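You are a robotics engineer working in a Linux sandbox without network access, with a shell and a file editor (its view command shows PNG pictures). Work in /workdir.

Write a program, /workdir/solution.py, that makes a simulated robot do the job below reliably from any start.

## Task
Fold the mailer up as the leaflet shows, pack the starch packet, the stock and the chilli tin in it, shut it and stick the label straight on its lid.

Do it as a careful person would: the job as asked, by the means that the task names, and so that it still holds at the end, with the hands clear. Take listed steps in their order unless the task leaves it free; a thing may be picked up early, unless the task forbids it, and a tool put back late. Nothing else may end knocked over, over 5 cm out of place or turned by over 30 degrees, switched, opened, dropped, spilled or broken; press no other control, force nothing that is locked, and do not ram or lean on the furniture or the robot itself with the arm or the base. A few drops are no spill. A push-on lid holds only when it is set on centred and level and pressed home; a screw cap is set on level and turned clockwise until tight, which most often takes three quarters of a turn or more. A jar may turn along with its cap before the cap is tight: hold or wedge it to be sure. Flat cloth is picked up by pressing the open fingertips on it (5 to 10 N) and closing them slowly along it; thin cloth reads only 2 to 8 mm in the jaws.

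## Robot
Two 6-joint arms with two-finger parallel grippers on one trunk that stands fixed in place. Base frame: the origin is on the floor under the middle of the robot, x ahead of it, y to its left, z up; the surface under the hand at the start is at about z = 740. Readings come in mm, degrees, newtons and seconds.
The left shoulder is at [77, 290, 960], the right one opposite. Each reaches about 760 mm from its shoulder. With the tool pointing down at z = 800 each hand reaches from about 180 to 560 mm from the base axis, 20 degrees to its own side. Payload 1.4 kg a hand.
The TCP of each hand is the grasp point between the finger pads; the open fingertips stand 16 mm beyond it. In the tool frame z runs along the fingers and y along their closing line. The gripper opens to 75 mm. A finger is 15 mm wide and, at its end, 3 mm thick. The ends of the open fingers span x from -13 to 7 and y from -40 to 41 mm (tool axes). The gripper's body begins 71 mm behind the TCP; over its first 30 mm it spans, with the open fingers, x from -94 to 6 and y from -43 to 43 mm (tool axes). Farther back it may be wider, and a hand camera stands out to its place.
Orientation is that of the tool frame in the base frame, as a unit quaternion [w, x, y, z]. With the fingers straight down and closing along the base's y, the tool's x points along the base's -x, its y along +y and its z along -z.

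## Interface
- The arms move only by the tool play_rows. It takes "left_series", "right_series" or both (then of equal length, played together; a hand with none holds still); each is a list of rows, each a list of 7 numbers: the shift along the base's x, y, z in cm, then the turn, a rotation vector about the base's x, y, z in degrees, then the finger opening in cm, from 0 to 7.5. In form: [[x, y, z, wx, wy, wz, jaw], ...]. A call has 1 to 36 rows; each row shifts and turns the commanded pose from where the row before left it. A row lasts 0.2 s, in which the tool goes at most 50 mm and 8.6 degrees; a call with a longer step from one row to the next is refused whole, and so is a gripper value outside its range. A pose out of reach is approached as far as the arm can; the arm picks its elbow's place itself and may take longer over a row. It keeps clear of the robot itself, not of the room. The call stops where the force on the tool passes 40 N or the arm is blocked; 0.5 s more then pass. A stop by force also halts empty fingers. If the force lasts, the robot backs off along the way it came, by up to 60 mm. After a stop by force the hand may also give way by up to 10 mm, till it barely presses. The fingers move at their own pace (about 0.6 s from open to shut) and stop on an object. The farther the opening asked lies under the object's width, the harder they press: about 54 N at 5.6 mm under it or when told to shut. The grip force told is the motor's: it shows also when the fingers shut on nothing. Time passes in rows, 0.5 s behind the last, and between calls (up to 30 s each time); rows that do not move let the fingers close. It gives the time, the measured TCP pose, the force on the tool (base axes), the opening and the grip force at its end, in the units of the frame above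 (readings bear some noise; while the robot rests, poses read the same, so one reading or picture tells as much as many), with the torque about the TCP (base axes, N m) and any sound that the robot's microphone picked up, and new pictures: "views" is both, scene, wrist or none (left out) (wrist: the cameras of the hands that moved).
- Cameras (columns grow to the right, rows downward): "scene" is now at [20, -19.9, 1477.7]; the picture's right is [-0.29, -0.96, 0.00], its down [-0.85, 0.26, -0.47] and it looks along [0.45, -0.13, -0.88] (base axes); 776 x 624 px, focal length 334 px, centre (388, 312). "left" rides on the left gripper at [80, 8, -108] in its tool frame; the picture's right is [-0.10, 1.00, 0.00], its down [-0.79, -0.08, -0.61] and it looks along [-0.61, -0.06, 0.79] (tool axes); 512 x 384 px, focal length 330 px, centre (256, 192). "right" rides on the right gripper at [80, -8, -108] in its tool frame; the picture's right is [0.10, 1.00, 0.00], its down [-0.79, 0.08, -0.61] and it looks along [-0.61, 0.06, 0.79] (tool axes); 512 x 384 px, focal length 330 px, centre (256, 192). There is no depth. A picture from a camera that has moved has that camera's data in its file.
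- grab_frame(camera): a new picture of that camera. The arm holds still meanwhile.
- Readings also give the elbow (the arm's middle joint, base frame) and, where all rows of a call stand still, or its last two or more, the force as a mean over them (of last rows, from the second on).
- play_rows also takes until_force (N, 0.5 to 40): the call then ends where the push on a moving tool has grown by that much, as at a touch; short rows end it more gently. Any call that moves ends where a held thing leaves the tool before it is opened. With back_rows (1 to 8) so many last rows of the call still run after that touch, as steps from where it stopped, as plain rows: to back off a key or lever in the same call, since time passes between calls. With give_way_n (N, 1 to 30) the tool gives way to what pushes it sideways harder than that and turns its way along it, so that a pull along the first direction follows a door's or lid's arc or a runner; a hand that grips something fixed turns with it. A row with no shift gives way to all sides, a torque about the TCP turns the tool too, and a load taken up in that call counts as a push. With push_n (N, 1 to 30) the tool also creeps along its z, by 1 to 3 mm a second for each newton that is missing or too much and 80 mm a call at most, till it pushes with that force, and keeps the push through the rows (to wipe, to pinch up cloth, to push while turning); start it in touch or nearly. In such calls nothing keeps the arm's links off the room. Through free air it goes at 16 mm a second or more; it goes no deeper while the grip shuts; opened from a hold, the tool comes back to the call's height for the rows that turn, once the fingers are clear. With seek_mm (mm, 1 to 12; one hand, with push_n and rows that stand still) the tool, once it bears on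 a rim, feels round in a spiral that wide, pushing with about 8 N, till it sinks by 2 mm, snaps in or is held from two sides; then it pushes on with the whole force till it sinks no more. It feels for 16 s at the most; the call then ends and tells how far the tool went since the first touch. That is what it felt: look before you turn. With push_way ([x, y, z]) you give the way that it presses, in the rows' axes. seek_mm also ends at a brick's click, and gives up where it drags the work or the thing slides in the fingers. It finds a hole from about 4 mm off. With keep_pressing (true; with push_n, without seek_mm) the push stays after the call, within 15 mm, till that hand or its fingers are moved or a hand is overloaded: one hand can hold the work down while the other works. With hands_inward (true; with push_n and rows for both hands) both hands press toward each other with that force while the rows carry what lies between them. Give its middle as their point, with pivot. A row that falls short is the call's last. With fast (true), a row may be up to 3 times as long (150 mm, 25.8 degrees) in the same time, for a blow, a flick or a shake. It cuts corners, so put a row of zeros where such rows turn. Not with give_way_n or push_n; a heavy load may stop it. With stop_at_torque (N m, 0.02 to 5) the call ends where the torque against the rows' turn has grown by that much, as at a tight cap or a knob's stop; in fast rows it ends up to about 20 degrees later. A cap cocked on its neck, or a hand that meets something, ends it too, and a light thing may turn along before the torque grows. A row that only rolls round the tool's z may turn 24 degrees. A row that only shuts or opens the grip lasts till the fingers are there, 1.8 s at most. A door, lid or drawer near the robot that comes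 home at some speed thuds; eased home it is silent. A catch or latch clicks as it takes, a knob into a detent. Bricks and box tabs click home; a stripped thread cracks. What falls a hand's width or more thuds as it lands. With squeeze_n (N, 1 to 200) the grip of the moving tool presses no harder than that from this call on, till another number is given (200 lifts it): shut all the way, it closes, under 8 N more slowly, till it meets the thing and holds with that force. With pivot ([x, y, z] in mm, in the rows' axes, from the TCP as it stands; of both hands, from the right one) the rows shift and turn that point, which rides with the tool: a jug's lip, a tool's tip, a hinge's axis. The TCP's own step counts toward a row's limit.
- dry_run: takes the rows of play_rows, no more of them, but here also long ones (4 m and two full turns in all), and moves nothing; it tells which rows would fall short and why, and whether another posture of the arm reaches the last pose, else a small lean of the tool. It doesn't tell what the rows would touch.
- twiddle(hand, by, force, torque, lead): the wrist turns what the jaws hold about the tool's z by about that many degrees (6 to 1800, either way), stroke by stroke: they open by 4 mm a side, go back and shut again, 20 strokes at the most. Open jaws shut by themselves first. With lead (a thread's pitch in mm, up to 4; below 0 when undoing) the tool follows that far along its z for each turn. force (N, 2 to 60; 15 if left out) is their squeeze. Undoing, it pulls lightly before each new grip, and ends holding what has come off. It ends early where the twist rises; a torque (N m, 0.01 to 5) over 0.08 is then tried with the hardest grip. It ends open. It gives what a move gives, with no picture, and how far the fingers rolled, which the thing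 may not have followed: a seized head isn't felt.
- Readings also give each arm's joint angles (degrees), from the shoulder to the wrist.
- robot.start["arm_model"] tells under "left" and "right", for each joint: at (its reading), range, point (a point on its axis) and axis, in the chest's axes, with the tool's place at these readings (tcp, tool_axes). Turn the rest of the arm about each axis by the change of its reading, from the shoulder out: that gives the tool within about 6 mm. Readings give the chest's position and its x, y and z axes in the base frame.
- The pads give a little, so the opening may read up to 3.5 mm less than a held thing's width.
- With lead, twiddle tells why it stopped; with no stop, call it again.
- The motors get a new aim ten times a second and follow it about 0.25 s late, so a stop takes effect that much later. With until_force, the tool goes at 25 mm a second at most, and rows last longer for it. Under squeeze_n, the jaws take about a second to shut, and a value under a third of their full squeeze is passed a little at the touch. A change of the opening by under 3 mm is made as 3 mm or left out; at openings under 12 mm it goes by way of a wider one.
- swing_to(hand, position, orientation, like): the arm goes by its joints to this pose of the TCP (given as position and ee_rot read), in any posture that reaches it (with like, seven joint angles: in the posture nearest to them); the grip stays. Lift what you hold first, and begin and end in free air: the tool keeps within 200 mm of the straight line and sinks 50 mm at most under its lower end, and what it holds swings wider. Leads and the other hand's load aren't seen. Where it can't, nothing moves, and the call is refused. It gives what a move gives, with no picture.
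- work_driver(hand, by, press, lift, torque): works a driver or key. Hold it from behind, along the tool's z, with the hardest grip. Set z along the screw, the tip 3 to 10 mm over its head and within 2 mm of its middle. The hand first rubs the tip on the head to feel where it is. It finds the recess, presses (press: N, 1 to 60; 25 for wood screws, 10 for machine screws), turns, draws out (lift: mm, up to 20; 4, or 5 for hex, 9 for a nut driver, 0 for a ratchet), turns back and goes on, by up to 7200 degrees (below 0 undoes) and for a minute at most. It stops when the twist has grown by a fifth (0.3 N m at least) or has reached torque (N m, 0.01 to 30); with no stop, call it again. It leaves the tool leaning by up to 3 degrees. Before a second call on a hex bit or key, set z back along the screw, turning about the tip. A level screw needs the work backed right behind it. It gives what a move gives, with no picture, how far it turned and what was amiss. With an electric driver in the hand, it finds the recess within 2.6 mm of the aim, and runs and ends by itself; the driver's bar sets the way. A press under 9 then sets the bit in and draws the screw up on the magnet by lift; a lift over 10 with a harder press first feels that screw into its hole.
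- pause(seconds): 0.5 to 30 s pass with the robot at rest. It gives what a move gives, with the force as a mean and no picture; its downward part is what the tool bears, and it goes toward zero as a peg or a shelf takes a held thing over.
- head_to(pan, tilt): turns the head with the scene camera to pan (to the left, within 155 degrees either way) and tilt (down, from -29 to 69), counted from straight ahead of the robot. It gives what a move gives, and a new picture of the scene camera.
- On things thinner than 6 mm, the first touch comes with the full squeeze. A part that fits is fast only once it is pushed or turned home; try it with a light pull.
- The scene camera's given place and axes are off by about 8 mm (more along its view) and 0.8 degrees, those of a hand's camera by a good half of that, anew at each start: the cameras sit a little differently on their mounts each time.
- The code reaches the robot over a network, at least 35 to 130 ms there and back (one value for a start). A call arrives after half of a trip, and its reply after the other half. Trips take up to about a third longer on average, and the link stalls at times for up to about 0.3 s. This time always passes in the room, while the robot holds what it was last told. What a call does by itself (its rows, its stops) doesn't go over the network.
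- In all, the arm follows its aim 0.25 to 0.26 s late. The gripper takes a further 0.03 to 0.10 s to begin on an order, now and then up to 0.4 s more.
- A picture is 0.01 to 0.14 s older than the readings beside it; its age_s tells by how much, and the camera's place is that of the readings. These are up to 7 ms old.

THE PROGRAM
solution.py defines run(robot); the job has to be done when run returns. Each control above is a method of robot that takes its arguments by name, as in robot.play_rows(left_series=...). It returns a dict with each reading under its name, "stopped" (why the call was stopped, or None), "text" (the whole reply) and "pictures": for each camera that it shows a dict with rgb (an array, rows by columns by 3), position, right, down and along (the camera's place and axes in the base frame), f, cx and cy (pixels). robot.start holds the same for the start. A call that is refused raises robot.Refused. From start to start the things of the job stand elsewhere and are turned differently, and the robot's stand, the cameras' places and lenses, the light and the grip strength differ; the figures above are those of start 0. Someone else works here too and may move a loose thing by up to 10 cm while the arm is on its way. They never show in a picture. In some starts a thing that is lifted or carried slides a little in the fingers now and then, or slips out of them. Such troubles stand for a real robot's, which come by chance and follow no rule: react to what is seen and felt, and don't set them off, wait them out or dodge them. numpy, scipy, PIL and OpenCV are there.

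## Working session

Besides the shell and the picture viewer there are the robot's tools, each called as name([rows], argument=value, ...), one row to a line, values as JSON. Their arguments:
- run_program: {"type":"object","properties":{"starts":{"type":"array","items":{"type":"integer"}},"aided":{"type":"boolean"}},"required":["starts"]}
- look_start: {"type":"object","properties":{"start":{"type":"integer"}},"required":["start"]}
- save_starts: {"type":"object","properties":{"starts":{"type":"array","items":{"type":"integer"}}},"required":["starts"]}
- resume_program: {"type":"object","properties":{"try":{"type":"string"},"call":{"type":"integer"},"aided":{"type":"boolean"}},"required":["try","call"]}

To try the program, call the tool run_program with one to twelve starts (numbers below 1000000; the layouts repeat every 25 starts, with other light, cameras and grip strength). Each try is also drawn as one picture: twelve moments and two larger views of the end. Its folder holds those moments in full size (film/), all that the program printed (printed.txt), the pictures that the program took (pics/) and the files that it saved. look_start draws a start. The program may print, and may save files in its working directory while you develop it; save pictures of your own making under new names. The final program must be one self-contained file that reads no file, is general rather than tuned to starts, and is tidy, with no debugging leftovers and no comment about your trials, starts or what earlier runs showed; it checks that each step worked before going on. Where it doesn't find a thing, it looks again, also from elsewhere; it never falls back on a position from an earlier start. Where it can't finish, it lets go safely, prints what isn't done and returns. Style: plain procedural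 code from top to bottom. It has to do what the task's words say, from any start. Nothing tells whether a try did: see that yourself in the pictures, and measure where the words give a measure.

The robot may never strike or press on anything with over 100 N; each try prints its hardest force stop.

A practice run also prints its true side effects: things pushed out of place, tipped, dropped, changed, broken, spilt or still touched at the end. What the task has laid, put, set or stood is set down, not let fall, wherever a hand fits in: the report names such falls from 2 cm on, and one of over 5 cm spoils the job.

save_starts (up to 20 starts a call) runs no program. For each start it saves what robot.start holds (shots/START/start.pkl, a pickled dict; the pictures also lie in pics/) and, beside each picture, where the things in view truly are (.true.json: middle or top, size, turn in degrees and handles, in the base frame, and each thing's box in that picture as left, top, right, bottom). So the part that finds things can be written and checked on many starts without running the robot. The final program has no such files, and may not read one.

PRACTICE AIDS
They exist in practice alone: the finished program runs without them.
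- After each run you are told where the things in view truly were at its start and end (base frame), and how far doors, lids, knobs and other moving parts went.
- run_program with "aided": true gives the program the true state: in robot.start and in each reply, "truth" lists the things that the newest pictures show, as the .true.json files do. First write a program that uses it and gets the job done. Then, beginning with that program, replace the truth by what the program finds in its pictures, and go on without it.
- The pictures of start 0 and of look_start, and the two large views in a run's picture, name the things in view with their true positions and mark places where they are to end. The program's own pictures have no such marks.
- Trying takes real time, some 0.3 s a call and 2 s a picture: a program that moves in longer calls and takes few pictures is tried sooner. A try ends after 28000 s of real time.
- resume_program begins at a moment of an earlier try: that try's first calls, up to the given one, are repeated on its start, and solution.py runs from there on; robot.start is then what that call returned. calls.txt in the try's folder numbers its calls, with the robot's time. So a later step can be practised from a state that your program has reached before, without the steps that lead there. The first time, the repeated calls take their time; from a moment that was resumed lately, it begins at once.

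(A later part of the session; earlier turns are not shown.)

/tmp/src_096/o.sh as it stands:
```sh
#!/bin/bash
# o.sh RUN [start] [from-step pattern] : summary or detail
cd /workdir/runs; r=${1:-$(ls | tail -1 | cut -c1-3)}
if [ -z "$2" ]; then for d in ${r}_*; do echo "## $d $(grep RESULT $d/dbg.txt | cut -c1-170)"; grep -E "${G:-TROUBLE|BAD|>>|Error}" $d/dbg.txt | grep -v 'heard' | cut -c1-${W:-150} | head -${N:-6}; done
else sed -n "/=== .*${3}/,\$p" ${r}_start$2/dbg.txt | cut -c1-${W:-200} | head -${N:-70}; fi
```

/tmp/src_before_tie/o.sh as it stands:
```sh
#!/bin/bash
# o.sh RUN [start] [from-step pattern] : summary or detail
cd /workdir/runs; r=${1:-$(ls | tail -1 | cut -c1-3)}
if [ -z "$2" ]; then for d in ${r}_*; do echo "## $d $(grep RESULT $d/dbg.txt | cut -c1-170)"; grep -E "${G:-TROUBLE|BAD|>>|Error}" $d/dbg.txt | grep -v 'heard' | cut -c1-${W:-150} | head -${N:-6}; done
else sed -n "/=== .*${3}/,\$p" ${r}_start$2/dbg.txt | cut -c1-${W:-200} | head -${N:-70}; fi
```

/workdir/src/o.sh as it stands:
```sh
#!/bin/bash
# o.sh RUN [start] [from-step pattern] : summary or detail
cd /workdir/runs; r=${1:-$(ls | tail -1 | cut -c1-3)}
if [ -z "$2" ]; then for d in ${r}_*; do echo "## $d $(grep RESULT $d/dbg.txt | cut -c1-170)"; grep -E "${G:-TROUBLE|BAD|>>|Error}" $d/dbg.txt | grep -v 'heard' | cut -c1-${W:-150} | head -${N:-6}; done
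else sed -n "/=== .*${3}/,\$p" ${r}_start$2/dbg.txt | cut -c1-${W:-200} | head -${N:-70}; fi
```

run_program(starts=[401,402,404,408,410,414,424,412,416], aided=true)

```text
start 401: the program ran to its end; ended at 878 s after 296 calls; force stops 0; side effects: none; picture: runs/100_start401/film.png
truly, at the start (base frame, mm): mailer middle [367.0, 38.0, 741.0], turned -87.0 degrees; starch packet middle [416.0, 452.0, 754.0], turned -77.0 degrees; mailer inside top [371.0, 38.0, 743.0], turned -87.0 degrees; stock middle [504.0, 468.0, 754.0], turned -77.0 degrees; chilli tin middle [327.0, 436.0, 754.0], turned -80.0 degrees; label middle [372.0, -374.0, 815.0], turned -75.0 degrees; mailer front wall middle [269.0, 33.0, 741.0], turned to 0.0 degrees (shut 90.0, open 0.0); mailer left inner wall middle [356.0, 267.0, 741.0], turned to 0.0 degrees (shut 90.0, open 0.0); mailer left wall top middle [357.0, 228.0, 741.0], turned to 0.0 degrees (shut 90.0, open 0.0); mailer right front ear middle [277.0, -104.0, 741.0], turned to -0.0 degrees (shut 90.0, open 0.0); mailer left outer wall middle [359.0, 188.0, 741.0], turned to 0.0 degrees (shut 90.0, open 0.0); mailer right outer wall middle [374.0, -112.0, 741.0], turned to 0.0 degrees (shut 90.0, open 0.0); mailer left front ear middle [264.0, 171.0, 741.0], turned to -0.0 degrees (shut 90.0, open 0.0); white goods tray middle [414.0, 452.0, 747.0], turned -80.0 degrees; mailer right wall top middle [376.0, -151.0, 741.0], turned to 0.0 degrees (shut 90.0, open 0.0); mailer left back ear middle [457.0, 180.0, 741.0], turned to 0.0 degrees (shut 90.0, open 0.0)
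truly, at the end (base frame, mm): mailer middle [371.0, -22.0, 741.0], turned -59.0 degrees; label middle [375.0, -34.0, 814.0], turned -59.0 degrees; mailer left wall top middle [315.0, 73.0, 815.0], turned to 88.7 degrees (shut 90.0, open 0.0); mailer right wall top middle [427.0, -117.0, 815.0], turned to 90.3 degrees (shut 90.0, open 0.0); mailer right front ear middle [397.0, -134.0, 777.0], turned to 89.6 degrees (shut 90.0, open 0.0); mailer left outer wall middle [313.0, 76.0, 778.0], turned to 89.6 degrees (shut 90.0, open 0.0); mailer left lid wing middle [323.0, 61.0, 786.0], turned to 103.1 degrees (shut 90.0, open 0.0); mailer right outer wall middle [429.0, -120.0, 778.0], turned to 89.6 degrees (shut 90.0, open 0.0); mailer right lid wing middle [423.0, -108.0, 785.0], turned to 92.2 degrees (shut 90.0, open 0.0); mailer right inner wall middle [425.0, -114.0, 778.0], turned to 89.1 degrees (shut 90.0, open 0.0); label feeder middle [406.0, -364.0, 777.0], turned -75.0 degrees; mailer lid middle [371.0, -22.0, 812.0], turned to 91.3 degrees (shut 90.0, open 0.0); mailer front wall middle [317.0, -54.0, 778.0], turned to 89.4 degrees (shut 90.0, open 0.0); mailer tuck flap middle [320.0, -52.0, 777.0], turned to 88.4 degrees (shut 90.0, open 0.0); mailer back wall middle [423.0, 9.0, 778.0], turned to 90.9 degrees (shut 90.0, open 0.0); white goods tray middle [413.0, 452.0, 747.0], turned -80.0 degrees
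truly, parts that move: mailer front wall turns from 90 (shut) to 0 (open) degrees: 0 at the start, 0 to 161.9 on the way, 89.4 at the end; mailer left inner wall turns from 90 (shut) to 0 (open) degrees: 0 at the start, -3.9 to 111.7 on the way, 90.6 at the end; mailer left wall top turns from 90 (shut) to 0 (open) degrees: 0 at the start, -4.6 to 95.9 on the way, 88.7 at the end; mailer right front ear turns from 90 (shut) to 0 (open) degrees: -0 at the start, -78.8 to 164.9 on the way, 89.6 at the end; mailer left outer wall turns from 90 (shut) to 0 (open) degrees: 0 at the start, -11.8 to 90.3 on the way, 89.6 at the end; mailer right outer wall turns from 90 (shut) to 0 (open) degrees: 0 at the start, -0.1 to 90.3 on the way, 89.6 at the end; mailer left front ear turns from 90 (shut) to 0 (open) degrees: -0 at the start, -78.8 to 164.4 on the way, 89.6 at the end; mailer right wall top turns from 90 (shut) to 0 (open) degrees: 0 at the start, -2.3 to 98.5 on the way, 90.3 at the end
DONE

start 402: the program ran to its end; ended at 880 s after 297 calls; force stops 0; side effects: none; picture: runs/100_start402/film.png
truly, at the start (base frame, mm): mailer middle [405.0, -50.0, 741.0], turned -97.0 degrees; starch packet middle [488.0, 336.0, 754.0], turned -97.0 degrees; mailer inside top [409.0, -51.0, 743.0], turned -97.0 degrees; stock middle [575.0, 320.0, 754.0], turned -97.0 degrees; chilli tin middle [398.0, 352.0, 754.0], turned -100.0 degrees; label middle [483.0, -454.0, 815.0], turned -75.0 degrees; mailer right inner wall middle [376.0, -277.0, 741.0], turned to 0.0 degrees (shut 90.0, open 0.0); label feeder middle [517.0, -445.0, 777.0], turned -75.0 degrees; mailer right wall top middle [381.0, -239.0, 741.0], turned to 0.0 degrees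 (shut 90.0, open 0.0); mailer right outer wall middle [386.0, -199.0, 741.0], turned to 0.0 degrees (shut 90.0, open 0.0); mailer right front ear middle [292.0, -174.0, 741.0], turned to -0.0 degrees (shut 90.0, open 0.0); white goods tray middle [485.0, 337.0, 747.0], turned -100.0 degrees; mailer right back ear middle [483.0, -199.0, 741.0], turned to 0.0 degrees (shut 90.0, open 0.0); mailer left inner wall middle [434.0, 177.0, 741.0], turned to 0.0 degrees (shut 90.0, open 0.0)
truly, at the end (base frame, mm): mailer middle [369.0, -19.0, 741.0], turned -61.0 degrees; label middle [376.0, -30.0, 814.0], turned -60.0 degrees; mailer left wall top middle [316.0, 77.0, 815.0], turned to 89.6 degrees (shut 90.0, open 0.0); mailer right wall top middle [422.0, -116.0, 814.0], turned to 90.4 degrees (shut 90.0, open 0.0); mailer right front ear middle [392.0, -132.0, 777.0], turned to 89.6 degrees (shut 90.0, open 0.0); mailer left outer wall middle [314.0, 80.0, 778.0], turned to 89.6 degrees (shut 90.0, open 0.0); mailer right outer wall middle [423.0, -119.0, 778.0], turned to 89.6 degrees (shut 90.0, open 0.0); mailer left lid wing middle [324.0, 65.0, 786.0], turned to 103.1 degrees (shut 90.0, open 0.0); mailer right lid wing middle [417.0, -105.0, 785.0], turned to 98.4 degrees (shut 90.0, open 0.0); mailer right inner wall middle [420.0, -113.0, 778.0], turned to 89.0 degrees (shut 90.0, open 0.0); mailer lid middle [369.0, -19.0, 812.0], turned to 91.3 degrees (shut 90.0, open 0.0); mailer front wall middle [315.0, -49.0, 778.0], turned to 89.4 degrees (shut 90.0, open 0.0); mailer tuck flap middle [317.0, -48.0, 777.0], turned to 88.4 degrees (shut 90.0, open 0.0); mailer back wall middle [422.0, 10.0, 778.0], turned to 90.9 degrees (shut 90.0, open 0.0); label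 feeder middle [517.0, -445.0, 777.0], turned -74.0 degrees; white goods tray middle [485.0, 337.0, 747.0], turned -100.0 degrees
truly, parts that move: mailer right inner wall turns from 90 (shut) to 0 (open) degrees: 0 at the start, -1.6 to 110.6 on the way, 89 at the end; mailer right wall top turns from 90 (shut) to 0 (open) degrees: 0 at the start, -2.1 to 98.5 on the way, 90.4 at the end; mailer right outer wall turns from 90 (shut) to 0 (open) degrees: 0 at the start, -0.1 to 90.3 on the way, 89.6 at the end; mailer right front ear turns from 90 (shut) to 0 (open) degrees: -0 at the start, -77.9 to 163.9 on the way, 89.6 at the end; mailer right back ear turns from 90 (shut) to 0 (open) degrees: 0 at the start, 0 to 172 on the way, 89.5 at the end; mailer left inner wall turns from 90 (shut) to 0 (open) degrees: 0 at the start, -4 to 102.5 on the way, 89.9 at the end; mailer left wall top turns from 90 (shut) to 0 (open) degrees: 0 at the start, -4.7 to 93.8 on the way, 89.6 at the end; mailer left front ear turns from 90 (shut) to 0 (open) degrees: -0 at the start, -77.9 to 164.2 on the way, 89.6 at the end
DONE

start 404: the program ran to its end; ended at 893 s after 305 calls; force stops 0; side effects: none; picture: runs/100_start404/film.png
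truly, at the start (base frame, mm): mailer middle [412.0, -96.0, 741.0], turned -84.0 degrees; starch packet middle [442.0, 284.0, 754.0], turned -105.0 degrees; mailer inside top [416.0, -96.0, 743.0], turned -84.0 degrees; stock middle [526.0, 256.0, 754.0], turned -105.0 degrees; chilli tin middle [356.0, 313.0, 754.0], turned -108.0 degrees; mailer front wall middle [315.0, -107.0, 741.0], turned to 0.0 degrees (shut 90.0, open 0.0); mailer left front ear middle [301.0, 30.0, 741.0], turned to -0.0 degrees (shut 90.0, open 0.0); mailer right front ear middle [332.0, -244.0, 741.0], turned to -0.0 degrees (shut 90.0, open 0.0); mailer left outer wall middle [396.0, 53.0, 741.0], turned to 0.0 degrees (shut 90.0, open 0.0); mailer left wall top middle [391.0, 92.0, 741.0], turned to 0.0 degrees (shut 90.0, open 0.0); mailer right outer wall middle [429.0, -245.0, 741.0], turned to 0.0 degrees (shut 90.0, open 0.0); mailer back wall middle [510.0, -85.0, 741.0], turned to -0.0 degrees (shut 90.0, open 0.0); mailer left inner wall middle [387.0, 131.0, 741.0], turned to 0.0 degrees (shut 90.0, open 0.0); white goods tray middle [439.0, 285.0, 747.0], turned -108.0 degrees; mailer right wall top middle [434.0, -285.0, 741.0], turned to 0.0 degrees (shut 90.0, open 0.0); mailer left back ear middle [493.0, 51.0, 741.0], turned to 0.0 degrees (shut 90.0, open 0.0)
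truly, at the end (base frame, mm): mailer middle [371.0, -18.0, 741.0], turned -58.0 degrees; label middle [376.0, -30.0, 814.0], turned -59.0 degrees; mailer left wall top middle [313.0, 76.0, 815.0], turned to 88.2 degrees (shut 90.0, open 0.0); mailer right wall top middle [429.0, -112.0, 815.0], turned to 90.2 degrees (shut 90.0, open 0.0); mailer left outer wall middle [312.0, 79.0, 778.0], turned to 89.6 degrees (shut 90.0, open 0.0); mailer right front ear middle [400.0, -130.0, 777.0], turned to 89.6 degrees (shut 90.0, open 0.0); mailer left lid wing middle [322.0, 64.0, 786.0], turned to 103.1 degrees (shut 90.0, open 0.0); mailer right outer wall middle [431.0, -114.0, 778.0], turned to 89.6 degrees (shut 90.0, open 0.0); mailer right lid wing middle [424.0, -101.0, 785.0], turned to 98.4 degrees (shut 90.0, open 0.0); mailer right inner wall middle [427.0, -108.0, 779.0], turned to 89.2 degrees (shut 90.0, open 0.0); mailer lid middle [372.0, -18.0, 812.0], turned to 91.2 degrees (shut 90.0, open 0.0); mailer front wall middle [319.0, -51.0, 778.0], turned to 89.3 degrees (shut 90.0, open 0.0); mailer tuck flap middle [321.0, -49.0, 777.0], turned to 88.4 degrees (shut 90.0, open 0.0); mailer back wall middle [423.0, 14.0, 778.0], turned to 91.0 degrees (shut 90.0, open 0.0); white goods tray middle [439.0, 285.0, 747.0], turned -108.0 degrees; label feeder middle [461.0, -515.0, 777.0], turned -74.0 degrees
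truly, parts that move: mailer front wall turns from 90 (shut) to 0 (open) degrees: 0 at the start, 0 to 161.7 on the way, 89.3 at the end; mailer left front ear turns from 90 (shut) to 0 (open) degrees: -0 at the start, -78.7 to 162 on the way, 89.6 at the end; mailer right front ear turns from 90 (shut) to 0 (open) degrees: -0 at the start, -78.7 to 166.6 on the way, 89.6 at the end; mailer left outer wall turns from 90 (shut) to 0 (open) degrees: 0 at the start, -12.3 to 90.4 on the way, 89.6 at the end; mailer left wall top turns from 90 (shut) to 0 (open) degrees: 0 at the start, -4.4 to 92 on the way, 88.2 at the end; mailer right outer wall turns from 90 (shut) to 0 (open) degrees: 0 at the start, 0 to 90.3 on the way, 89.6 at the end; mailer back wall turns from 90 (shut) to 0 (open) degrees: -0 at the start, -0.2 to 92.2 on the way, 91 at the end; mailer left inner wall turns from 90 (shut) to 0 (open) degrees: 0 at the start, -3.7 to 110.9 on the way, 91.2 at the end
DONE

start 408: the program ran to its end; ended at 933 s after 311 calls; force stops 0; side effects: none; picture: runs/100_start408/film.png
truly, at the start (base frame, mm): mailer middle [310.0, 1.0, 741.0], turned -111.0 degrees; starch packet middle [358.0, 434.0, 754.0], turned -91.0 degrees; mailer inside top [314.0, 0.0, 743.0], turned -111.0 degrees; stock middle [446.0, 428.0, 754.0], turned -91.0 degrees; chilli tin middle [267.0, 441.0, 754.0], turned -94.0 degrees; label middle [303.0, -432.0, 815.0], turned -66.0 degrees; label feeder middle [336.0, -418.0, 777.0], turned -66.0 degrees; mailer right lid wing middle [445.0, -190.0, 741.0], turned to 0.0 degrees (shut 90.0, open 0.0); mailer right back ear middle [351.0, -162.0, 741.0], turned to 0.0 degrees (shut 90.0, open 0.0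); mailer right inner wall middle [228.0, -213.0, 741.0], turned to 0.0 degrees (shut 90.0, open 0.0); mailer right wall top middle [242.0, -176.0, 741.0], turned to 0.0 degrees (shut 90.0, open 0.0); mailer right outer wall middle [256.0, -139.0, 741.0], turned to 0.0 degrees (shut 90.0, open 0.0); mailer lid middle [492.0, -69.0, 741.0], turned to -0.0 degrees (shut 90.0, open 0.0); mailer back wall middle [402.0, -34.0, 741.0], turned to -0.0 degrees (shut 90.0, open 0.0); mailer tuck flap middle [578.0, -102.0, 741.0], turned to -0.0 degrees (shut 90.0, open 0.0); white goods tray middle [355.0, 435.0, 747.0], turned -94.0 degrees
truly, at the end (base frame, mm): mailer middle [368.0, -20.0, 741.0], turned -59.0 degrees; label middle [370.0, -27.0, 814.0], turned -59.0 degrees; mailer left wall top middle [312.0, 75.0, 815.0], turned to 87.1 degrees (shut 90.0, open 0.0); mailer right wall top middle [424.0, -115.0, 815.0], turned to 90.0 degrees (shut 90.0, open 0.0); mailer right front ear middle [394.0, -132.0, 777.0], turned to 89.6 degrees (shut 90.0, open 0.0); mailer left outer wall middle [310.0, 78.0, 778.0], turned to 89.6 degrees (shut 90.0, open 0.0); mailer left inner wall middle [313.0, 72.0, 779.0], turned to 92.3 degrees (shut 90.0, open 0.0); mailer left lid wing middle [320.0, 63.0, 786.0], turned to 103.1 degrees (shut 90.0, open 0.0); mailer right outer wall middle [426.0, -117.0, 778.0], turned to 89.6 degrees (shut 90.0, open 0.0); mailer right lid wing middle [420.0, -106.0, 785.0], turned to 92.0 degrees (shut 90.0, open 0.0); mailer right inner wall middle [422.0, -111.0, 779.0], turned to 89.5 degrees (shut 90.0, open 0.0); mailer lid middle [368.0, -20.0, 812.0], turned to 91.2 degrees (shut 90.0, open 0.0); label feeder middle [336.0, -418.0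, 777.0], turned -66.0 degrees; mailer front wall middle [314.0, -51.0, 778.0], turned to 89.3 degrees (shut 90.0, open 0.0); mailer tuck flap middle [317.0, -50.0, 777.0], turned to 88.5 degrees (shut 90.0, open 0.0); mailer back wall middle [420.0, 11.0, 778.0], turned to 91.0 degrees (shut 90.0, open 0.0)
truly, parts that move: mailer right lid wing turns from 90 (shut) to 0 (open) degrees: 0 at the start, -0.3 to 172 on the way, 92 at the end; mailer right back ear turns from 90 (shut) to 0 (open) degrees: 0 at the start, 0 to 172 on the way, 89.5 at the end; mailer right inner wall turns from 90 (shut) to 0 (open) degrees: 0 at the start, -1.7 to 108.7 on the way, 89.5 at the end; mailer right wall top turns from 90 (shut) to 0 (open) degrees: 0 at the start, -2.2 to 98.9 on the way, 90 at the end; mailer right outer wall turns from 90 (shut) to 0 (open) degrees: 0 at the start, -0.1 to 90.3 on the way, 89.6 at the end; mailer lid turns from 90 (shut) to 0 (open) degrees: -0 at the start, -10.3 to 91.5 on the way, 91.2 at the end; mailer back wall turns from 90 (shut) to 0 (open) degrees: -0 at the start, -0.1 to 92.2 on the way, 91 at the end; mailer tuck flap turns from 90 (shut) to 0 (open) degrees: -0 at the start, -2.1 to 115.9 on the way, 88.5 at the end
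DONE

start 410: the program ran to its end; ended at 869 s after 296 calls; force stops 0; side effects: none; picture: runs/100_start410/film.png
truly, at the start (base frame, mm): mailer middle [437.0, -51.0, 741.0], turned -74.0 degrees; starch packet middle [488.0, 351.0, 754.0], turned -98.0 degrees; mailer inside top [441.0, -50.0, 743.0], turned -74.0 degrees; stock middle [575.0, 333.0, 754.0], turned -98.0 degrees; chilli tin middle [399.0, 369.0, 754.0], turned -101.0 degrees; label middle [410.0, -459.0, 815.0], turned -72.0 degrees; label feeder middle [444.0, -449.0, 777.0], turned -72.0 degrees; mailer right front ear middle [383.0, -210.0, 741.0], turned to -0.0 degrees (shut 90.0, open 0.0); mailer right inner wall middle [502.0, -271.0, 741.0], turned to 0.0 degrees (shut 90.0, open 0.0); mailer right wall top middle [491.0, -233.0, 741.0], turned to 0.0 degrees (shut 90.0, open 0.0); white goods tray middle [485.0, 351.0, 747.0], turned -101.0 degrees; mailer right outer wall middle [480.0, -195.0, 741.0], turned to 0.0 degrees (shut 90.0, open 0.0); mailer left inner wall middle [372.0, 169.0, 741.0], turned to 0.0 degrees (shut 90.0, open 0.0); mailer front wall middle [343.0, -78.0, 741.0], turned to 0.0 degrees (shut 90.0, open 0.0)
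truly, at the end (base frame, mm): mailer middle [370.0, -20.0, 741.0], turned -63.0 degrees; label middle [375.0, -29.0, 814.0], turned -63.0 degrees; mailer left wall top middle [320.0, 78.0, 815.0], turned to 90.0 degrees (shut 90.0, open 0.0); mailer right wall top middle [419.0, -119.0, 815.0], turned to 90.1 degrees (shut 90.0, open 0.0); mailer right front ear middle [388.0, -134.0, 777.0], turned to 89.6 degrees (shut 90.0, open 0.0); mailer left outer wall middle [319.0, 81.0, 778.0], turned to 89.6 degrees (shut 90.0, open 0.0); mailer right outer wall middle [420.0, -122.0, 778.0], turned to 89.6 degrees (shut 90.0, open 0.0); mailer right lid wing middle [415.0, -107.0, 785.0], turned to 98.5 degrees (shut 90.0, open 0.0); mailer left lid wing middle [328.0, 66.0, 786.0], turned to 103.1 degrees (shut 90.0, open 0.0); mailer right inner wall middle [417.0, -115.0, 779.0], turned to 89.3 degrees (shut 90.0, open 0.0); mailer lid middle [370.0, -20.0, 812.0], turned to 91.2 degrees (shut 90.0, open 0.0); mailer front wall middle [314.0, -48.0, 778.0], turned to 89.3 degrees (shut 90.0, open 0.0); mailer tuck flap middle [317.0, -47.0, 777.0], turned to 88.4 degrees (shut 90.0, open 0.0); label feeder middle [444.0, -449.0, 777.0], turned -72.0 degrees; mailer back wall middle [424.0, 7.0, 778.0], turned to 91.0 degrees (shut 90.0, open 0.0); white goods tray middle [486.0, 351.0, 747.0], turned -101.0 degrees
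truly, parts that move: mailer right front ear turns from 90 (shut) to 0 (open) degrees: -0 at the start, -78.8 to 164.1 on the way, 89.6 at the end; mailer right inner wall turns from 90 (shut) to 0 (open) degrees: 0 at the start, -1.8 to 106.5 on the way, 89.3 at the end; mailer right wall top turns from 90 (shut) to 0 (open) degrees: 0 at the start, -2.2 to 98.4 on the way, 90.1 at the end; mailer right outer wall turns from 90 (shut) to 0 (open) degrees: 0 at the start, 0 to 90.3 on the way, 89.6 at the end; mailer left inner wall turns from 90 (shut) to 0 (open) degrees: 0 at the start, -3.3 to 109.2 on the way, 89.4 at the end; mailer front wall turns from 90 (shut) to 0 (open) degrees: 0 at the start, 0 to 161.9 on the way, 89.3 at the end; mailer left wall top turns from 90 (shut) to 0 (open) degrees: 0 at the start, -3.9 to 98.5 on the way, 90 at the end; mailer left outer wall turns from 90 (shut) to 0 (open) degrees: 0 at the start, -10.4 to 90.3 on the way, 89.6 at the end
DONE

start 414: the program ran to its end; ended at 959 s after 343 calls; force stops 0; side effects: kit label is still touched; picture: runs/100_start414/film.png
truly, at the start (base frame, mm): mailer middle [416.0, 91.0, 741.0], turned -74.0 degrees; starch packet middle [448.0, 485.0, 754.0], turned -95.0 degrees; mailer inside top [420.0, 93.0, 743.0], turned -74.0 degrees; stock middle [537.0, 473.0, 754.0], turned -95.0 degrees; chilli tin middle [358.0, 498.0, 754.0], turned -98.0 degrees; label middle [460.0, -298.0, 815.0], turned -54.0 degrees; label feeder middle [489.0, -278.0, 777.0], turned -54.0 degrees; mailer right inner wall middle [481.0, -128.0, 741.0], turned to 0.0 degrees (shut 90.0, open 0.0); mailer right wall top middle [470.0, -91.0, 741.0], turned to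 0.0 degrees (shut 90.0, open 0.0); mailer left inner wall middle [351.0, 311.0, 741.0], turned to 0.0 degrees (shut 90.0, open 0.0); mailer right front ear middle [363.0, -68.0, 741.0], turned to -0.0 degrees (shut 90.0, open 0.0); mailer left wall top middle [363.0, 274.0, 741.0], turned to 0.0 degrees (shut 90.0, open 0.0); mailer left outer wall middle [374.0, 235.0, 741.0], turned to 0.0 degrees (shut 90.0, open 0.0); mailer right outer wall middle [459.0, -52.0, 741.0], turned to 0.0 degrees (shut 90.0, open 0.0); mailer left front ear middle [285.0, 196.0, 741.0], turned to -0.0 degrees (shut 90.0, open 0.0); mailer left back ear middle [470.0, 251.0, 741.0], turned to 0.0 degrees (shut 90.0, open 0.0)
truly, at the end (base frame, mm): mailer middle [369.0, -19.0, 741.0], turned -64.0 degrees; label middle [370.0, -29.0, 861.0], turned -57.0 degrees; mailer lid middle [369.0, -19.0, 812.0], turned to 91.2 degrees (shut 90.0, open 0.0); mailer front wall middle [314.0, -46.0, 778.0], turned to 89.4 degrees (shut 90.0, open 0.0); mailer tuck flap middle [316.0, -45.0, 777.0], turned to 88.5 degrees (shut 90.0, open 0.0); mailer right wall top middle [418.0, -118.0, 814.0], turned to 90.7 degrees (shut 90.0, open 0.0); mailer left wall top middle [320.0, 80.0, 815.0], turned to 89.6 degrees (shut 90.0, open 0.0); mailer back wall middle [424.0, 8.0, 778.0], turned to 90.9 degrees (shut 90.0, open 0.0); mailer right inner wall middle [416.0, -114.0, 778.0], turned to 88.8 degrees (shut 90.0, open 0.0); mailer right front ear middle [387.0, -133.0, 777.0], turned to 89.5 degrees (shut 90.0, open 0.0); mailer left lid wing middle [328.0, 68.0, 786.0], turned to 103.1 degrees (shut 90.0, open 0.0); mailer right outer wall middle [419.0, -121.0, 778.0], turned to 89.6 degrees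 (shut 90.0, open 0.0); mailer left outer wall middle [319.0, 83.0, 778.0], turned to 89.6 degrees (shut 90.0, open 0.0); label feeder middle [489.0, -278.0, 777.0], turned -54.0 degrees
truly, parts that move: mailer right inner wall turns from 90 (shut) to 0 (open) degrees: 0 at the start, -1.7 to 108.9 on the way, 88.8 at the end; mailer right wall top turns from 90 (shut) to 0 (open) degrees: 0 at the start, -2.2 to 99.6 on the way, 90.7 at the end; mailer left inner wall turns from 90 (shut) to 0 (open) degrees: 0 at the start, -2.4 to 110.3 on the way, 89.8 at the end; mailer right front ear turns from 90 (shut) to 0 (open) degrees: -0 at the start, -78.6 to 162.9 on the way, 89.5 at the end; mailer left wall top turns from 90 (shut) to 0 (open) degrees: 0 at the start, -2.9 to 98.2 on the way, 89.6 at the end; mailer left outer wall turns from 90 (shut) to 0 (open) degrees: 0 at the start, -8.3 to 90.4 on the way, 89.6 at the end; mailer right outer wall turns from 90 (shut) to 0 (open) degrees: 0 at the start, 0 to 90.4 on the way, 89.6 at the end; mailer left front ear turns from 90 (shut) to 0 (open) degrees: -0 at the start, -78.6 to 164.4 on the way, 89.5 at the end
FAILED lay the label on the lid: RuntimeError('lay the label on the lid: a pose is out of reach')

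start 424: the program ran to its end; ended at 935 s after 317 calls; force stops 0; side effects: none; picture: runs/100_start424/film.png
truly, at the start (base frame, mm): mailer middle [374.0, -1.0, 741.0], turned -65.0 degrees; starch packet middle [444.0, 391.0, 754.0], turned -91.0 degrees; mailer inside top [378.0, 1.0, 743.0], turned -65.0 degrees; stock middle [532.0, 385.0, 754.0], turned -91.0 degrees; chilli tin middle [353.0, 397.0, 754.0], turned -94.0 degrees; label middle [352.0, -352.0, 815.0], turned -60.0 degrees; mailer front wall middle [286.0, -42.0, 741.0], turned to 0.0 degrees (shut 90.0, open 0.0); mailer left front ear middle [229.0, 83.0, 741.0], turned to -0.0 degrees (shut 90.0, open 0.0); mailer right front ear middle [345.0, -167.0, 741.0], turned to -0.0 degrees (shut 90.0, open 0.0); mailer left outer wall middle [311.0, 135.0, 741.0], turned to 0.0 degrees (shut 90.0, open 0.0); mailer right outer wall middle [438.0, -137.0, 741.0], turned to 0.0 degrees (shut 90.0, open 0.0); mailer left wall top middle [294.0, 171.0, 741.0], turned to 0.0 degrees (shut 90.0, open 0.0); mailer back wall middle [463.0, 40.0, 741.0], turned to -0.0 degrees (shut 90.0, open 0.0); mailer right wall top middle [455.0, -173.0, 741.0], turned to 0.0 degrees (shut 90.0, open 0.0); mailer left inner wall middle [277.0, 206.0, 741.0], turned to 0.0 degrees (shut 90.0, open 0.0); mailer left back ear middle [404.0, 165.0, 741.0], turned to 0.0 degrees (shut 90.0, open 0.0)
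truly, at the end (base frame, mm): mailer middle [368.0, -18.0, 741.0], turned -63.0 degrees; label middle [372.0, -28.0, 814.0], turned -62.0 degrees; mailer left wall top middle [317.0, 80.0, 815.0], turned to 87.9 degrees (shut 90.0, open 0.0); mailer right wall top middle [418.0, -116.0, 815.0], turned to 89.5 degrees (shut 90.0, open 0.0); label feeder middle [382.0, -334.0, 777.0], turned -60.0 degrees; mailer right front ear middle [388.0, -131.0, 777.0], turned to 89.6 degrees (shut 90.0, open 0.0); mailer left outer wall middle [316.0, 83.0, 778.0], turned to 89.6 degrees (shut 90.0, open 0.0); mailer right outer wall middle [420.0, -118.0, 778.0], turned to 89.6 degrees (shut 90.0, open 0.0); mailer left lid wing middle [325.0, 68.0, 786.0], turned to 103.1 degrees (shut 90.0, open 0.0); mailer right lid wing middle [414.0, -105.0, 785.0], turned to 95.8 degrees (shut 90.0, open 0.0); mailer right inner wall middle [416.0, -112.0, 779.0], turned to 90.0 degrees (shut 90.0, open 0.0); mailer lid middle [368.0, -17.0, 812.0], turned to 91.3 degrees (shut 90.0, open 0.0); mailer front wall middle [313.0, -46.0, 778.0], turned to 89.4 degrees (shut 90.0, open 0.0); mailer tuck flap middle [315.0, -44.0, 777.0], turned to 88.4 degrees (shut 90.0, open 0.0); mailer back wall middle [422.0, 10.0, 778.0], turned to 90.9 degrees (shut 90.0, open 0.0); white goods tray middle [440.0, 391.0, 747.0], turned -94.0 degrees
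truly, parts that move: mailer front wall turns from 90 (shut) to 0 (open) degrees: 0 at the start, 0 to 161.8 on the way, 89.4 at the end; mailer left front ear turns from 90 (shut) to 0 (open) degrees: -0 at the start, -78.8 to 164.5 on the way, 89.6 at the end; mailer right front ear turns from 90 (shut) to 0 (open) degrees: -0 at the start, -78.8 to 164.8 on the way, 89.6 at the end; mailer left outer wall turns from 90 (shut) to 0 (open) degrees: 0 at the start, -11.7 to 90.4 on the way, 89.6 at the end; mailer right outer wall turns from 90 (shut) to 0 (open) degrees: 0 at the start, -0.1 to 90.3 on the way, 89.6 at the end; mailer left wall top turns from 90 (shut) to 0 (open) degrees: 0 at the start, -4.5 to 92.2 on the way, 87.9 at the end; mailer back wall turns from 90 (shut) to 0 (open) degrees: -0 at the start, -0.4 to 92.2 on the way, 90.9 at the end; mailer right wall top turns from 90 (shut) to 0 (open) degrees: 0 at the start, -2.4 to 99.7 on the way, 89.5 at the end
DONE

start 412: the program ran to its end; ended at 612 s after 216 calls; force stops 3, the hardest at 40 N; side effects: kit box left side is still touched; kit box left inner is still touched; kit label feed is still touched; picture: runs/100_start412/film.png
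truly, at the start (base frame, mm): mailer middle [379.0, 75.0, 741.0], turned -123.0 degrees; starch packet middle [370.0, 480.0, 754.0], turned -69.0 degrees; mailer inside top [382.0, 73.0, 743.0], turned -123.0 degrees; stock middle [455.0, 507.0, 754.0], turned -69.0 degrees; chilli tin middle [284.0, 452.0, 754.0], turned -72.0 degrees; label middle [334.0, -302.0, 815.0], turned -87.0 degrees; label feeder middle [369.0, -301.0, 777.0], turned -87.0 degrees; mailer right lid wing middle [472.0, -139.0, 741.0], turned to 0.0 degrees (shut 90.0, open 0.0); mailer right back ear middle [386.0, -93.0, 741.0], turned to 0.0 degrees (shut 90.0, open 0.0); mailer right inner wall middle [255.0, -117.0, 741.0], turned to 0.0 degrees (shut 90.0, open 0.0); mailer left front ear middle [372.0, 243.0, 741.0], turned to -0.0 degrees (shut 90.0, open 0.0); mailer right wall top middle [276.0, -84.0, 741.0], turned to 0.0 degrees (shut 90.0, open 0.0); mailer right outer wall middle [298.0, -51.0, 741.0], turned to 0.0 degrees (shut 90.0, open 0.0); mailer front wall middle [297.0, 128.0, 741.0], turned to 0.0 degrees (shut 90.0, open 0.0); mailer left outer wall middle [460.0, 201.0, 741.0], turned to 0.0 degrees (shut 90.0, open 0.0); mailer lid middle [542.0, -30.0, 741.0], turned to -0.0 degrees (shut 90.0, open 0.0)
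truly, at the end (base frame, mm): mailer middle [422.0, 64.0, 742.0], turned -90.0 degrees; starch packet middle [370.0, 480.0, 754.0], turned -69.0 degrees; mailer inside top [426.0, 64.0, 744.0], turned -90.0 degrees; stock middle [455.0, 507.0, 754.0], turned -69.0 degrees; chilli tin middle [284.0, 452.0, 754.0], turned -72.0 degrees; label middle [334.0, -302.0, 815.0], turned -87.0 degrees; mailer left wall top middle [420.0, 174.0, 815.0], turned to 90.5 degrees (shut 90.0, open 0.0); mailer left front ear middle [386.0, 174.0, 778.0], turned to 89.6 degrees (shut 90.0, open 0.0); mailer left inner wall middle [421.0, 171.0, 779.0], turned to 89.9 degrees (shut 90.0, open 0.0); mailer left outer wall middle [421.0, 178.0, 779.0], turned to 90.0 degrees (shut 90.0, open 0.0); mailer right inner wall middle [423.0, -141.0, 812.0], turned to -0.3 degrees (shut 90.0, open 0.0); mailer right wall top middle [423.0, -110.0, 789.0], turned to -0.5 degrees (shut 90.0, open 0.0); mailer left lid wing middle [491.0, 194.0, 875.0], turned to -1.3 degrees (shut 90.0, open 0.0); mailer front wall middle [359.0, 64.0, 778.0], turned to 88.4 degrees (shut 90.0, open 0.0); mailer back wall middle [483.0, 65.0, 779.0], turned to 89.5 degrees (shut 90.0, open 0.0); label feeder middle [370.0, -300.0, 777.0], turned -87.0 degrees
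truly, parts that move: mailer right lid wing turns from 90 (shut) to 0 (open) degrees: 0 at the start, -0.4 to 0.1 on the way, -0.3 at the end; mailer right back ear turns from 90 (shut) to 0 (open) degrees: 0 at the start, 0 to 171.4 on the way, 89.3 at the end; mailer right inner wall turns from 90 (shut) to 0 (open) degrees: 0 at the start, -1.5 to 5.3 on the way, -0.3 at the end; mailer left front ear turns from 90 (shut) to 0 (open) degrees: -0 at the start, -77.4 to 164.2 on the way, 89.6 at the end; mailer right wall top turns from 90 (shut) to 0 (open) degrees: 0 at the start, -1.9 to 11.4 on the way, -0.5 at the end; mailer right outer wall turns from 90 (shut) to 0 (open) degrees: 0 at the start, 0 to 90.4 on the way, 36.4 at the end; mailer front wall turns from 90 (shut) to 0 (open) degrees: 0 at the start, 0 to 161.3 on the way, 88.4 at the end; mailer left outer wall turns from 90 (shut) to 0 (open) degrees: 0 at the start, -8 to 90.3 on the way, 90 at the end
FAILED fold the right side wall: RuntimeError('fold the right side wall: stopped in row 9 (right hand): the force on the tool passed its limit at 40 N (the readings are from after the stop); the commanded pose is now the measured one')

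start 416: the program ran to its end; ended at 938 s after 321 calls; force stops 0; side effects: none; picture: runs/100_start416/film.png
truly, at the start (base frame, mm): mailer middle [349.0, -95.0, 741.0], turned -67.0 degrees; starch packet middle [443.0, 329.0, 754.0], turned -92.0 degrees; mailer inside top [353.0, -93.0, 743.0], turned -67.0 degrees; stock middle [532.0, 322.0, 754.0], turned -92.0 degrees; chilli tin middle [353.0, 337.0, 754.0], turned -95.0 degrees; label middle [351.0, -449.0, 815.0], turned -116.0 degrees; mailer front wall middle [259.0, -133.0, 741.0], turned to 0.0 degrees (shut 90.0, open 0.0); mailer left front ear middle [207.0, -5.0, 741.0], turned to -0.0 degrees (shut 90.0, open 0.0); mailer left outer wall middle [291.0, 43.0, 741.0], turned to 0.0 degrees (shut 90.0, open 0.0); mailer left wall top middle [276.0, 80.0, 741.0], turned to 0.0 degrees (shut 90.0, open 0.0); mailer right front ear middle [314.0, -259.0, 741.0], turned to -0.0 degrees (shut 90.0, open 0.0); mailer back wall middle [440.0, -57.0, 741.0], turned to -0.0 degrees (shut 90.0, open 0.0); mailer left back ear middle [385.0, 70.0, 741.0], turned to 0.0 degrees (shut 90.0, open 0.0); mailer left inner wall middle [260.0, 116.0, 741.0], turned to 0.0 degrees (shut 90.0, open 0.0); mailer right outer wall middle [408.0, -233.0, 741.0], turned to 0.0 degrees (shut 90.0, open 0.0); mailer right wall top middle [423.0, -270.0, 741.0], turned to 0.0 degrees (shut 90.0, open 0.0)
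truly, at the end (base frame, mm): mailer middle [372.0, -18.0, 741.0], turned -59.0 degrees; label middle [374.0, -26.0, 814.0], turned -57.0 degrees; mailer left wall top middle [314.0, 76.0, 815.0], turned to 89.6 degrees (shut 90.0, open 0.0); mailer right wall top middle [429.0, -112.0, 815.0], turned to 90.1 degrees (shut 90.0, open 0.0); mailer right front ear middle [400.0, -130.0, 777.0], turned to 89.6 degrees (shut 90.0, open 0.0); mailer left outer wall middle [313.0, 79.0, 778.0], turned to 89.6 degrees (shut 90.0, open 0.0); mailer left lid wing middle [323.0, 65.0, 786.0], turned to 103.1 degrees (shut 90.0, open 0.0); mailer right outer wall middle [431.0, -115.0, 778.0], turned to 89.6 degrees (shut 90.0, open 0.0); mailer right lid wing middle [424.0, -101.0, 785.0], turned to 98.2 degrees (shut 90.0, open 0.0); mailer right inner wall middle [427.0, -109.0, 779.0], turned to 89.4 degrees (shut 90.0, open 0.0); mailer lid middle [372.0, -18.0, 812.0], turned to 91.3 degrees (shut 90.0, open 0.0); mailer front wall middle [319.0, -50.0, 778.0], turned to 89.4 degrees (shut 90.0, open 0.0); mailer tuck flap middle [322.0, -48.0, 777.0], turned to 88.3 degrees (shut 90.0, open 0.0); label feeder middle [383.0, -464.0, 777.0], turned -116.0 degrees; mailer back wall middle [424.0, 14.0, 778.0], turned to 90.9 degrees (shut 90.0, open 0.0); white goods tray middle [440.0, 330.0, 747.0], turned -95.0 degrees
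truly, parts that move: mailer front wall turns from 90 (shut) to 0 (open) degrees: 0 at the start, 0 to 161.8 on the way, 89.4 at the end; mailer left front ear turns from 90 (shut) to 0 (open) degrees: -0 at the start, -78.8 to 164.5 on the way, 89.6 at the end; mailer left outer wall turns from 90 (shut) to 0 (open) degrees: 0 at the start, -11.2 to 90.3 on the way, 89.6 at the end; mailer left wall top turns from 90 (shut) to 0 (open) degrees: 0 at the start, -4.1 to 96.9 on the way, 89.6 at the end; mailer right front ear turns from 90 (shut) to 0 (open) degrees: -0 at the start, -78.8 to 164.5 on the way, 89.6 at the end; mailer back wall turns from 90 (shut) to 0 (open) degrees: -0 at the start, -0.2 to 92.2 on the way, 90.9 at the end; mailer left back ear turns from 90 (shut) to 0 (open) degrees: 0 at the start, 0 to 172 on the way, 89.5 at the end; mailer left inner wall turns from 90 (shut) to 0 (open) degrees: 0 at the start, -3.4 to 110.4 on the way, 89.8 at the end
DONE
```

```bash
cd /workdir; N=8 W=170 src/o.sh 100; N=45 W=200 src/o.sh 100 414 "lay the label"
```

```text
## 100_start401 RESULT DONE
   VISION BAD q=0.54 at [372. -28.  -0.] err[ 0.4 -6.2 -1. ]  0.7s
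## 100_start402 RESULT DONE
## 100_start404 RESULT DONE
   TROUBLE pack the starch packet: the starch packet has been moved
## 100_start408 RESULT DONE
   VISION BAD q=0.61 at [382.  -8.   4.] err[ 3.8 -0.5 -0.2] LW-15 0.8s
## 100_start410 RESULT DONE
   VISION BAD q=0.76 at [424. -11.  -4.] err[ 1.1  0.9 -0.6] LT-30 RO-6 2.0s
## 100_start412 RESULT FAILED fold the right side wall: RuntimeError('fold the right side wall: stopped in row 9 (right hand): the force on the tool passed its limit at 40 N (the reading
   TROUBLE fold the right back ear: a back ear does not fold
   TROUBLE fold the right side wall: a hand is held back
   VISION BAD q=0.58 at [413.  67.   1.] err[-0.3 -0.4 -0.2] RI+94 2.2s
   TROUBLE fold the right side wall: a hand is held back
   TROUBLE fold the right side wall: stopped in row 10 (right hand): the force on the tool passed its limit at 40 N (the readings are from after the stop); the commanded 
   TROUBLE fold the right side wall: stopped in row 9 (right hand): the force on the tool passed its limit at 40 N (the readings are from after the stop); the commanded p
   TROUBLE fold the right side wall: stopped in row 9 (right hand): the force on the tool passed its limit at 40 N (the readings are from after the stop); the commanded p
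RESULT FAILED fold the right side wall: RuntimeError('fold the right side wall: stopped in row 9 (right hand): the force on the tool passed its limit at 40 N (the reading
## 100_start414 RESULT FAILED lay the label on the lid: RuntimeError('lay the label on the lid: a pose is out of reach')
   TROUBLE pack the stock: the stock has been moved
   >> right hand out of reach, approached as far as the arm can row 1 (row 1: the arm would meet the other arm; short by 3.0 mm and 0.0 degrees)
   >> right hand out of reach, approached as far as the arm can row 1 (row 1: the arm would meet the other arm; short by 19.0 mm and 2.0 degrees)
   TROUBLE lay the label on the lid: a pose is out of reach
   >> right hand out of reach, approached as far as the arm can row 15 (row 15: the arm would meet the other arm; short by 5.0 mm and 0.0 degrees)
   >> right hand out of reach, approached as far as the arm can row 1 (row 1: the arm would meet the other arm; short by 7.0 mm and 0.0 degrees)
   >> right hand out of reach, approached as far as the arm can row 1 (row 1: the arm would meet the other arm; short by 12.0 mm and 0.0 degrees)
   >> right hand out of reach, approached as far as the arm can row 1 (row 1: the arm would meet the other arm; short by 17.0 mm and 1.0 degrees)
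## 100_start416 RESULT DONE
   TROUBLE fold the left back ear: a back ear does not fold
   TROUBLE fold the left side wall: a hand is held back
   VISION BAD q=0.68 at [434. -40.  -8.] err[0.5 0.2 0.5] LT-28 1.9s
## 100_start424 RESULT DONE
   TROUBLE fold the right back ear: a back ear does not fold
=== lay the label on the lid: call 300 t=854.3
#301 close_in/seek:1303 R[-282 -279 241]e[0 2 1]F[1 1 -1]w72 M[2 0 0]
#302 take_label/close_in:1315 R[-102 -301 129]e[0 0 -1]F[0 -1 2]w72 M[2 0 0]
#303 lay_label/take_label:1653 R[-91 -295 71]e[-1 0 -1]F[-1 -1 2]w53 M[2 0 0]
#304 lay_label/take_label:1654 R[-59 -291 73]e[0 0 0]F[-2 0 1]w53 M[2 0 0]
#305 lay_label/take_label:1656 R[-76 -295 81]e[3 -1 4]F[2 1 -2]w0.3 M[2 0 0] lab[-45 -291 87 11 0]
#306 lay_label/take_label:1658 R[-86 -296 187]e[1 -1 2]F[0 1 -3]w0.3 M[2 0 0] lab[-70 -296 168 11 56]
#307 lay_label:1690 L[5 75 201]e[-4 0 1]F[-1 2 0]w72 R[-23 -20 158]e[-2 -6 -2]F[0 -4 0]w0.3 M[2 0 0] lab[-11 -22 136 0 61]
   see q=0.63 at [365. -15.  26.] err[-2.6  2.3 -0.5] TK+10 0.7s
#308 lay_label:1701 R[-15 -15 155]e[-29 -8 -3]F[-1 -3 -2]w0.3 M[3 -2 1] lab[-3 -17 133 1 60]
   >> right hand out of reach, approached as far as the arm can row 1 (row 1: the arm would meet the other arm; short by 3.0 mm and 0.0 degrees)
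#309 lay_label:1701 R[-15 -15 154]e[-29 -8 -3]F[-1 -3 -2]w0.3 M[3 -2 1]
   >> right hand out of reach, approached as far as the arm can row 1 (row 1: the arm would meet the other arm; short by 19.0 mm and 2.0 degrees)
   TROUBLE lay the label on the lid: a pose is out of reach
#310 recover/withdraw:789 L[8 76 202]e[1 0 0]F[-2 3 -1]w72 M[3 -2 1]
#311 recover/withdraw:787 L[4 75 208]e[-3 -1 6]F[-2 2 0]w72 R[-43 13 209]e[4 7 8]F[0 0 0]w0.3 M[3 -2 1] lab[-23 14 192 5 48]
#312 recover/withdraw:789 R[-43 13 209]e[4 7 8]F[2 1 -1]w0.3 M[3 -2 1] lab[-31 13 187 5 61]
#313 recover/look:658 L[-26 219 181]e[1 -3 1]F[2 -1 1]w52 R[-69 -199 186]e[6 6 6]F[-6 -1 -2]w51 M[3 -2 1] lab[-69 -231 155 80 109]
   see q=0.65 at [367. -19.  26.] err[-0.7 -0.9 -0.1] TK+8 RW-6 2.2s
#314 lay_label:1690 L[6 82 199]e[-3 7 -1]F[-4 3 0]w74 R[-24 -21 155]e[-4 -5 -5]F[-1 -6 0]w0.3 M[1 1 0] lab[-11 -34 132 -11 61]
   see q=0.64 at [365. -16.  26.] err[-2.7  1.5 -0.6] TK+7 1.2s
#315 lay_label:1701 R[4 0 154]e[2 5 3]F[-2 1 0]w0.3 M[3 -1 1] lab[25 0 130 28 59]
#316 lay_label:1702 R[-23 -7 103]e[7 -2 22]F[-1 0 1]w0.3 M[3 -1 1] lab[8 3 101 27 28]
   >> right hand out of reach, approached as far as the arm can row 15 (row 15: the arm would meet the other arm; short by 5.0 mm and 0.0 degrees)
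#317 lay_label:1702 R[-23 -7 103]e[7 -2 22]F[0 -1 1]w0.3 M[3 -1 1]
   >> right hand out of reach, approached as far as the arm can row 1 (row 1: the arm would meet the other arm; short by 7.0 mm and 0.0 degrees)
#318 lay_label:1702 R[-24 -7 103]e[7 -2 22]F[1 0 1]w0.3 M[3 -1 1]
   >> right hand out of reach, approached as far as the arm can row 1 (row 1: the arm would meet the other arm; short by 12.0 mm and 0.0 degrees)
#319 lay_label:1702 R[-24 -7 103]e[7 -2 22]F[0 -1 1]w0.3 M[3 -1 1]
   >> right hand out of reach, approached as far as the arm can row 1 (row 1: the arm would meet the other arm; short by 17.0 mm and 1.0 degrees)
   TROUBLE lay the label on the lid: a pose is out of reach
#320 recover/withdraw:789 L[8 79 199]e[0 0 0]F[-2 2 0]w74 M[3 -1 1]
   >> left hand out of reach, approached as far as the arm can row 1 (row 1: the arm would meet the other arm; short by 3.0 mm and 1.0 degrees)
#321 recover/withdraw:789 L[8 78 196]e[0 -2 -3]F[-3 2 0]w74 M[3 -1 1]
#322 recover/withdraw:787 R[-64 -9 146]e[-1 0 -2]F[4 1 0]w0.3 M[3 -1 1] lab[-43 -11 125 27 59]
#323 recover/withdraw:789 R[-65 -9 155]e[-1 0 -3]F[0 0 0]w0.3 M[3 -1 1] lab[-43 -11 133 27 59]
#324 recover/look:658 L[-27 218 179]e[1 -4 -1]F[2 -1 2]w50 R[-77 -206 176]e[-2 0 -4]F[-3 1 0]w50 M[3 -1 1] lab[-75 -223 141 85 82]
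   see q=0.67 at [368. -19.  26.] err[ 0.  -1.1 -0.1] TK+7 RW-6 1.3s
#325 lay_label:1690 L[10 76 199]e[0 2 -1]F[-3 3 0]w74 R[-23 -18 157]e[-3 -2 -3]F[-3 -4 0]w0.3 M[0 1 0] lab[-6 -22 131 -4 60]
   see q=0.58 at [366. -15.  26.] err[-2.5  2.4 -0.5] TK+7 1.2s
#326 lay_label:1701 L[18 78 199]e[8 4 -1]F[2 2 1]w74 R[-14 -13 153]e[-25 -5 -3]F[-4 -4 0]w0.3 M[2 -2 0] lab[1 -13 126 3 61]
   >> right hand out of reach, approached as far as the arm can row 2 (row 2: the arm would meet the other arm; short by 8.0 mm and 3.0 degrees)
#327 lay_label:1701 R[-14 -13 153]e[-25 -5 -3]F[-4 -3 0]w0.3 M[2 -2 0]
   >> right hand out of reach, approached as far as the arm can row 1 (row 1: the arm would meet the other arm; short by 27.0 mm and 8.0 degrees)
   TROUBLE lay the label on the lid: a pose is out of reach
```

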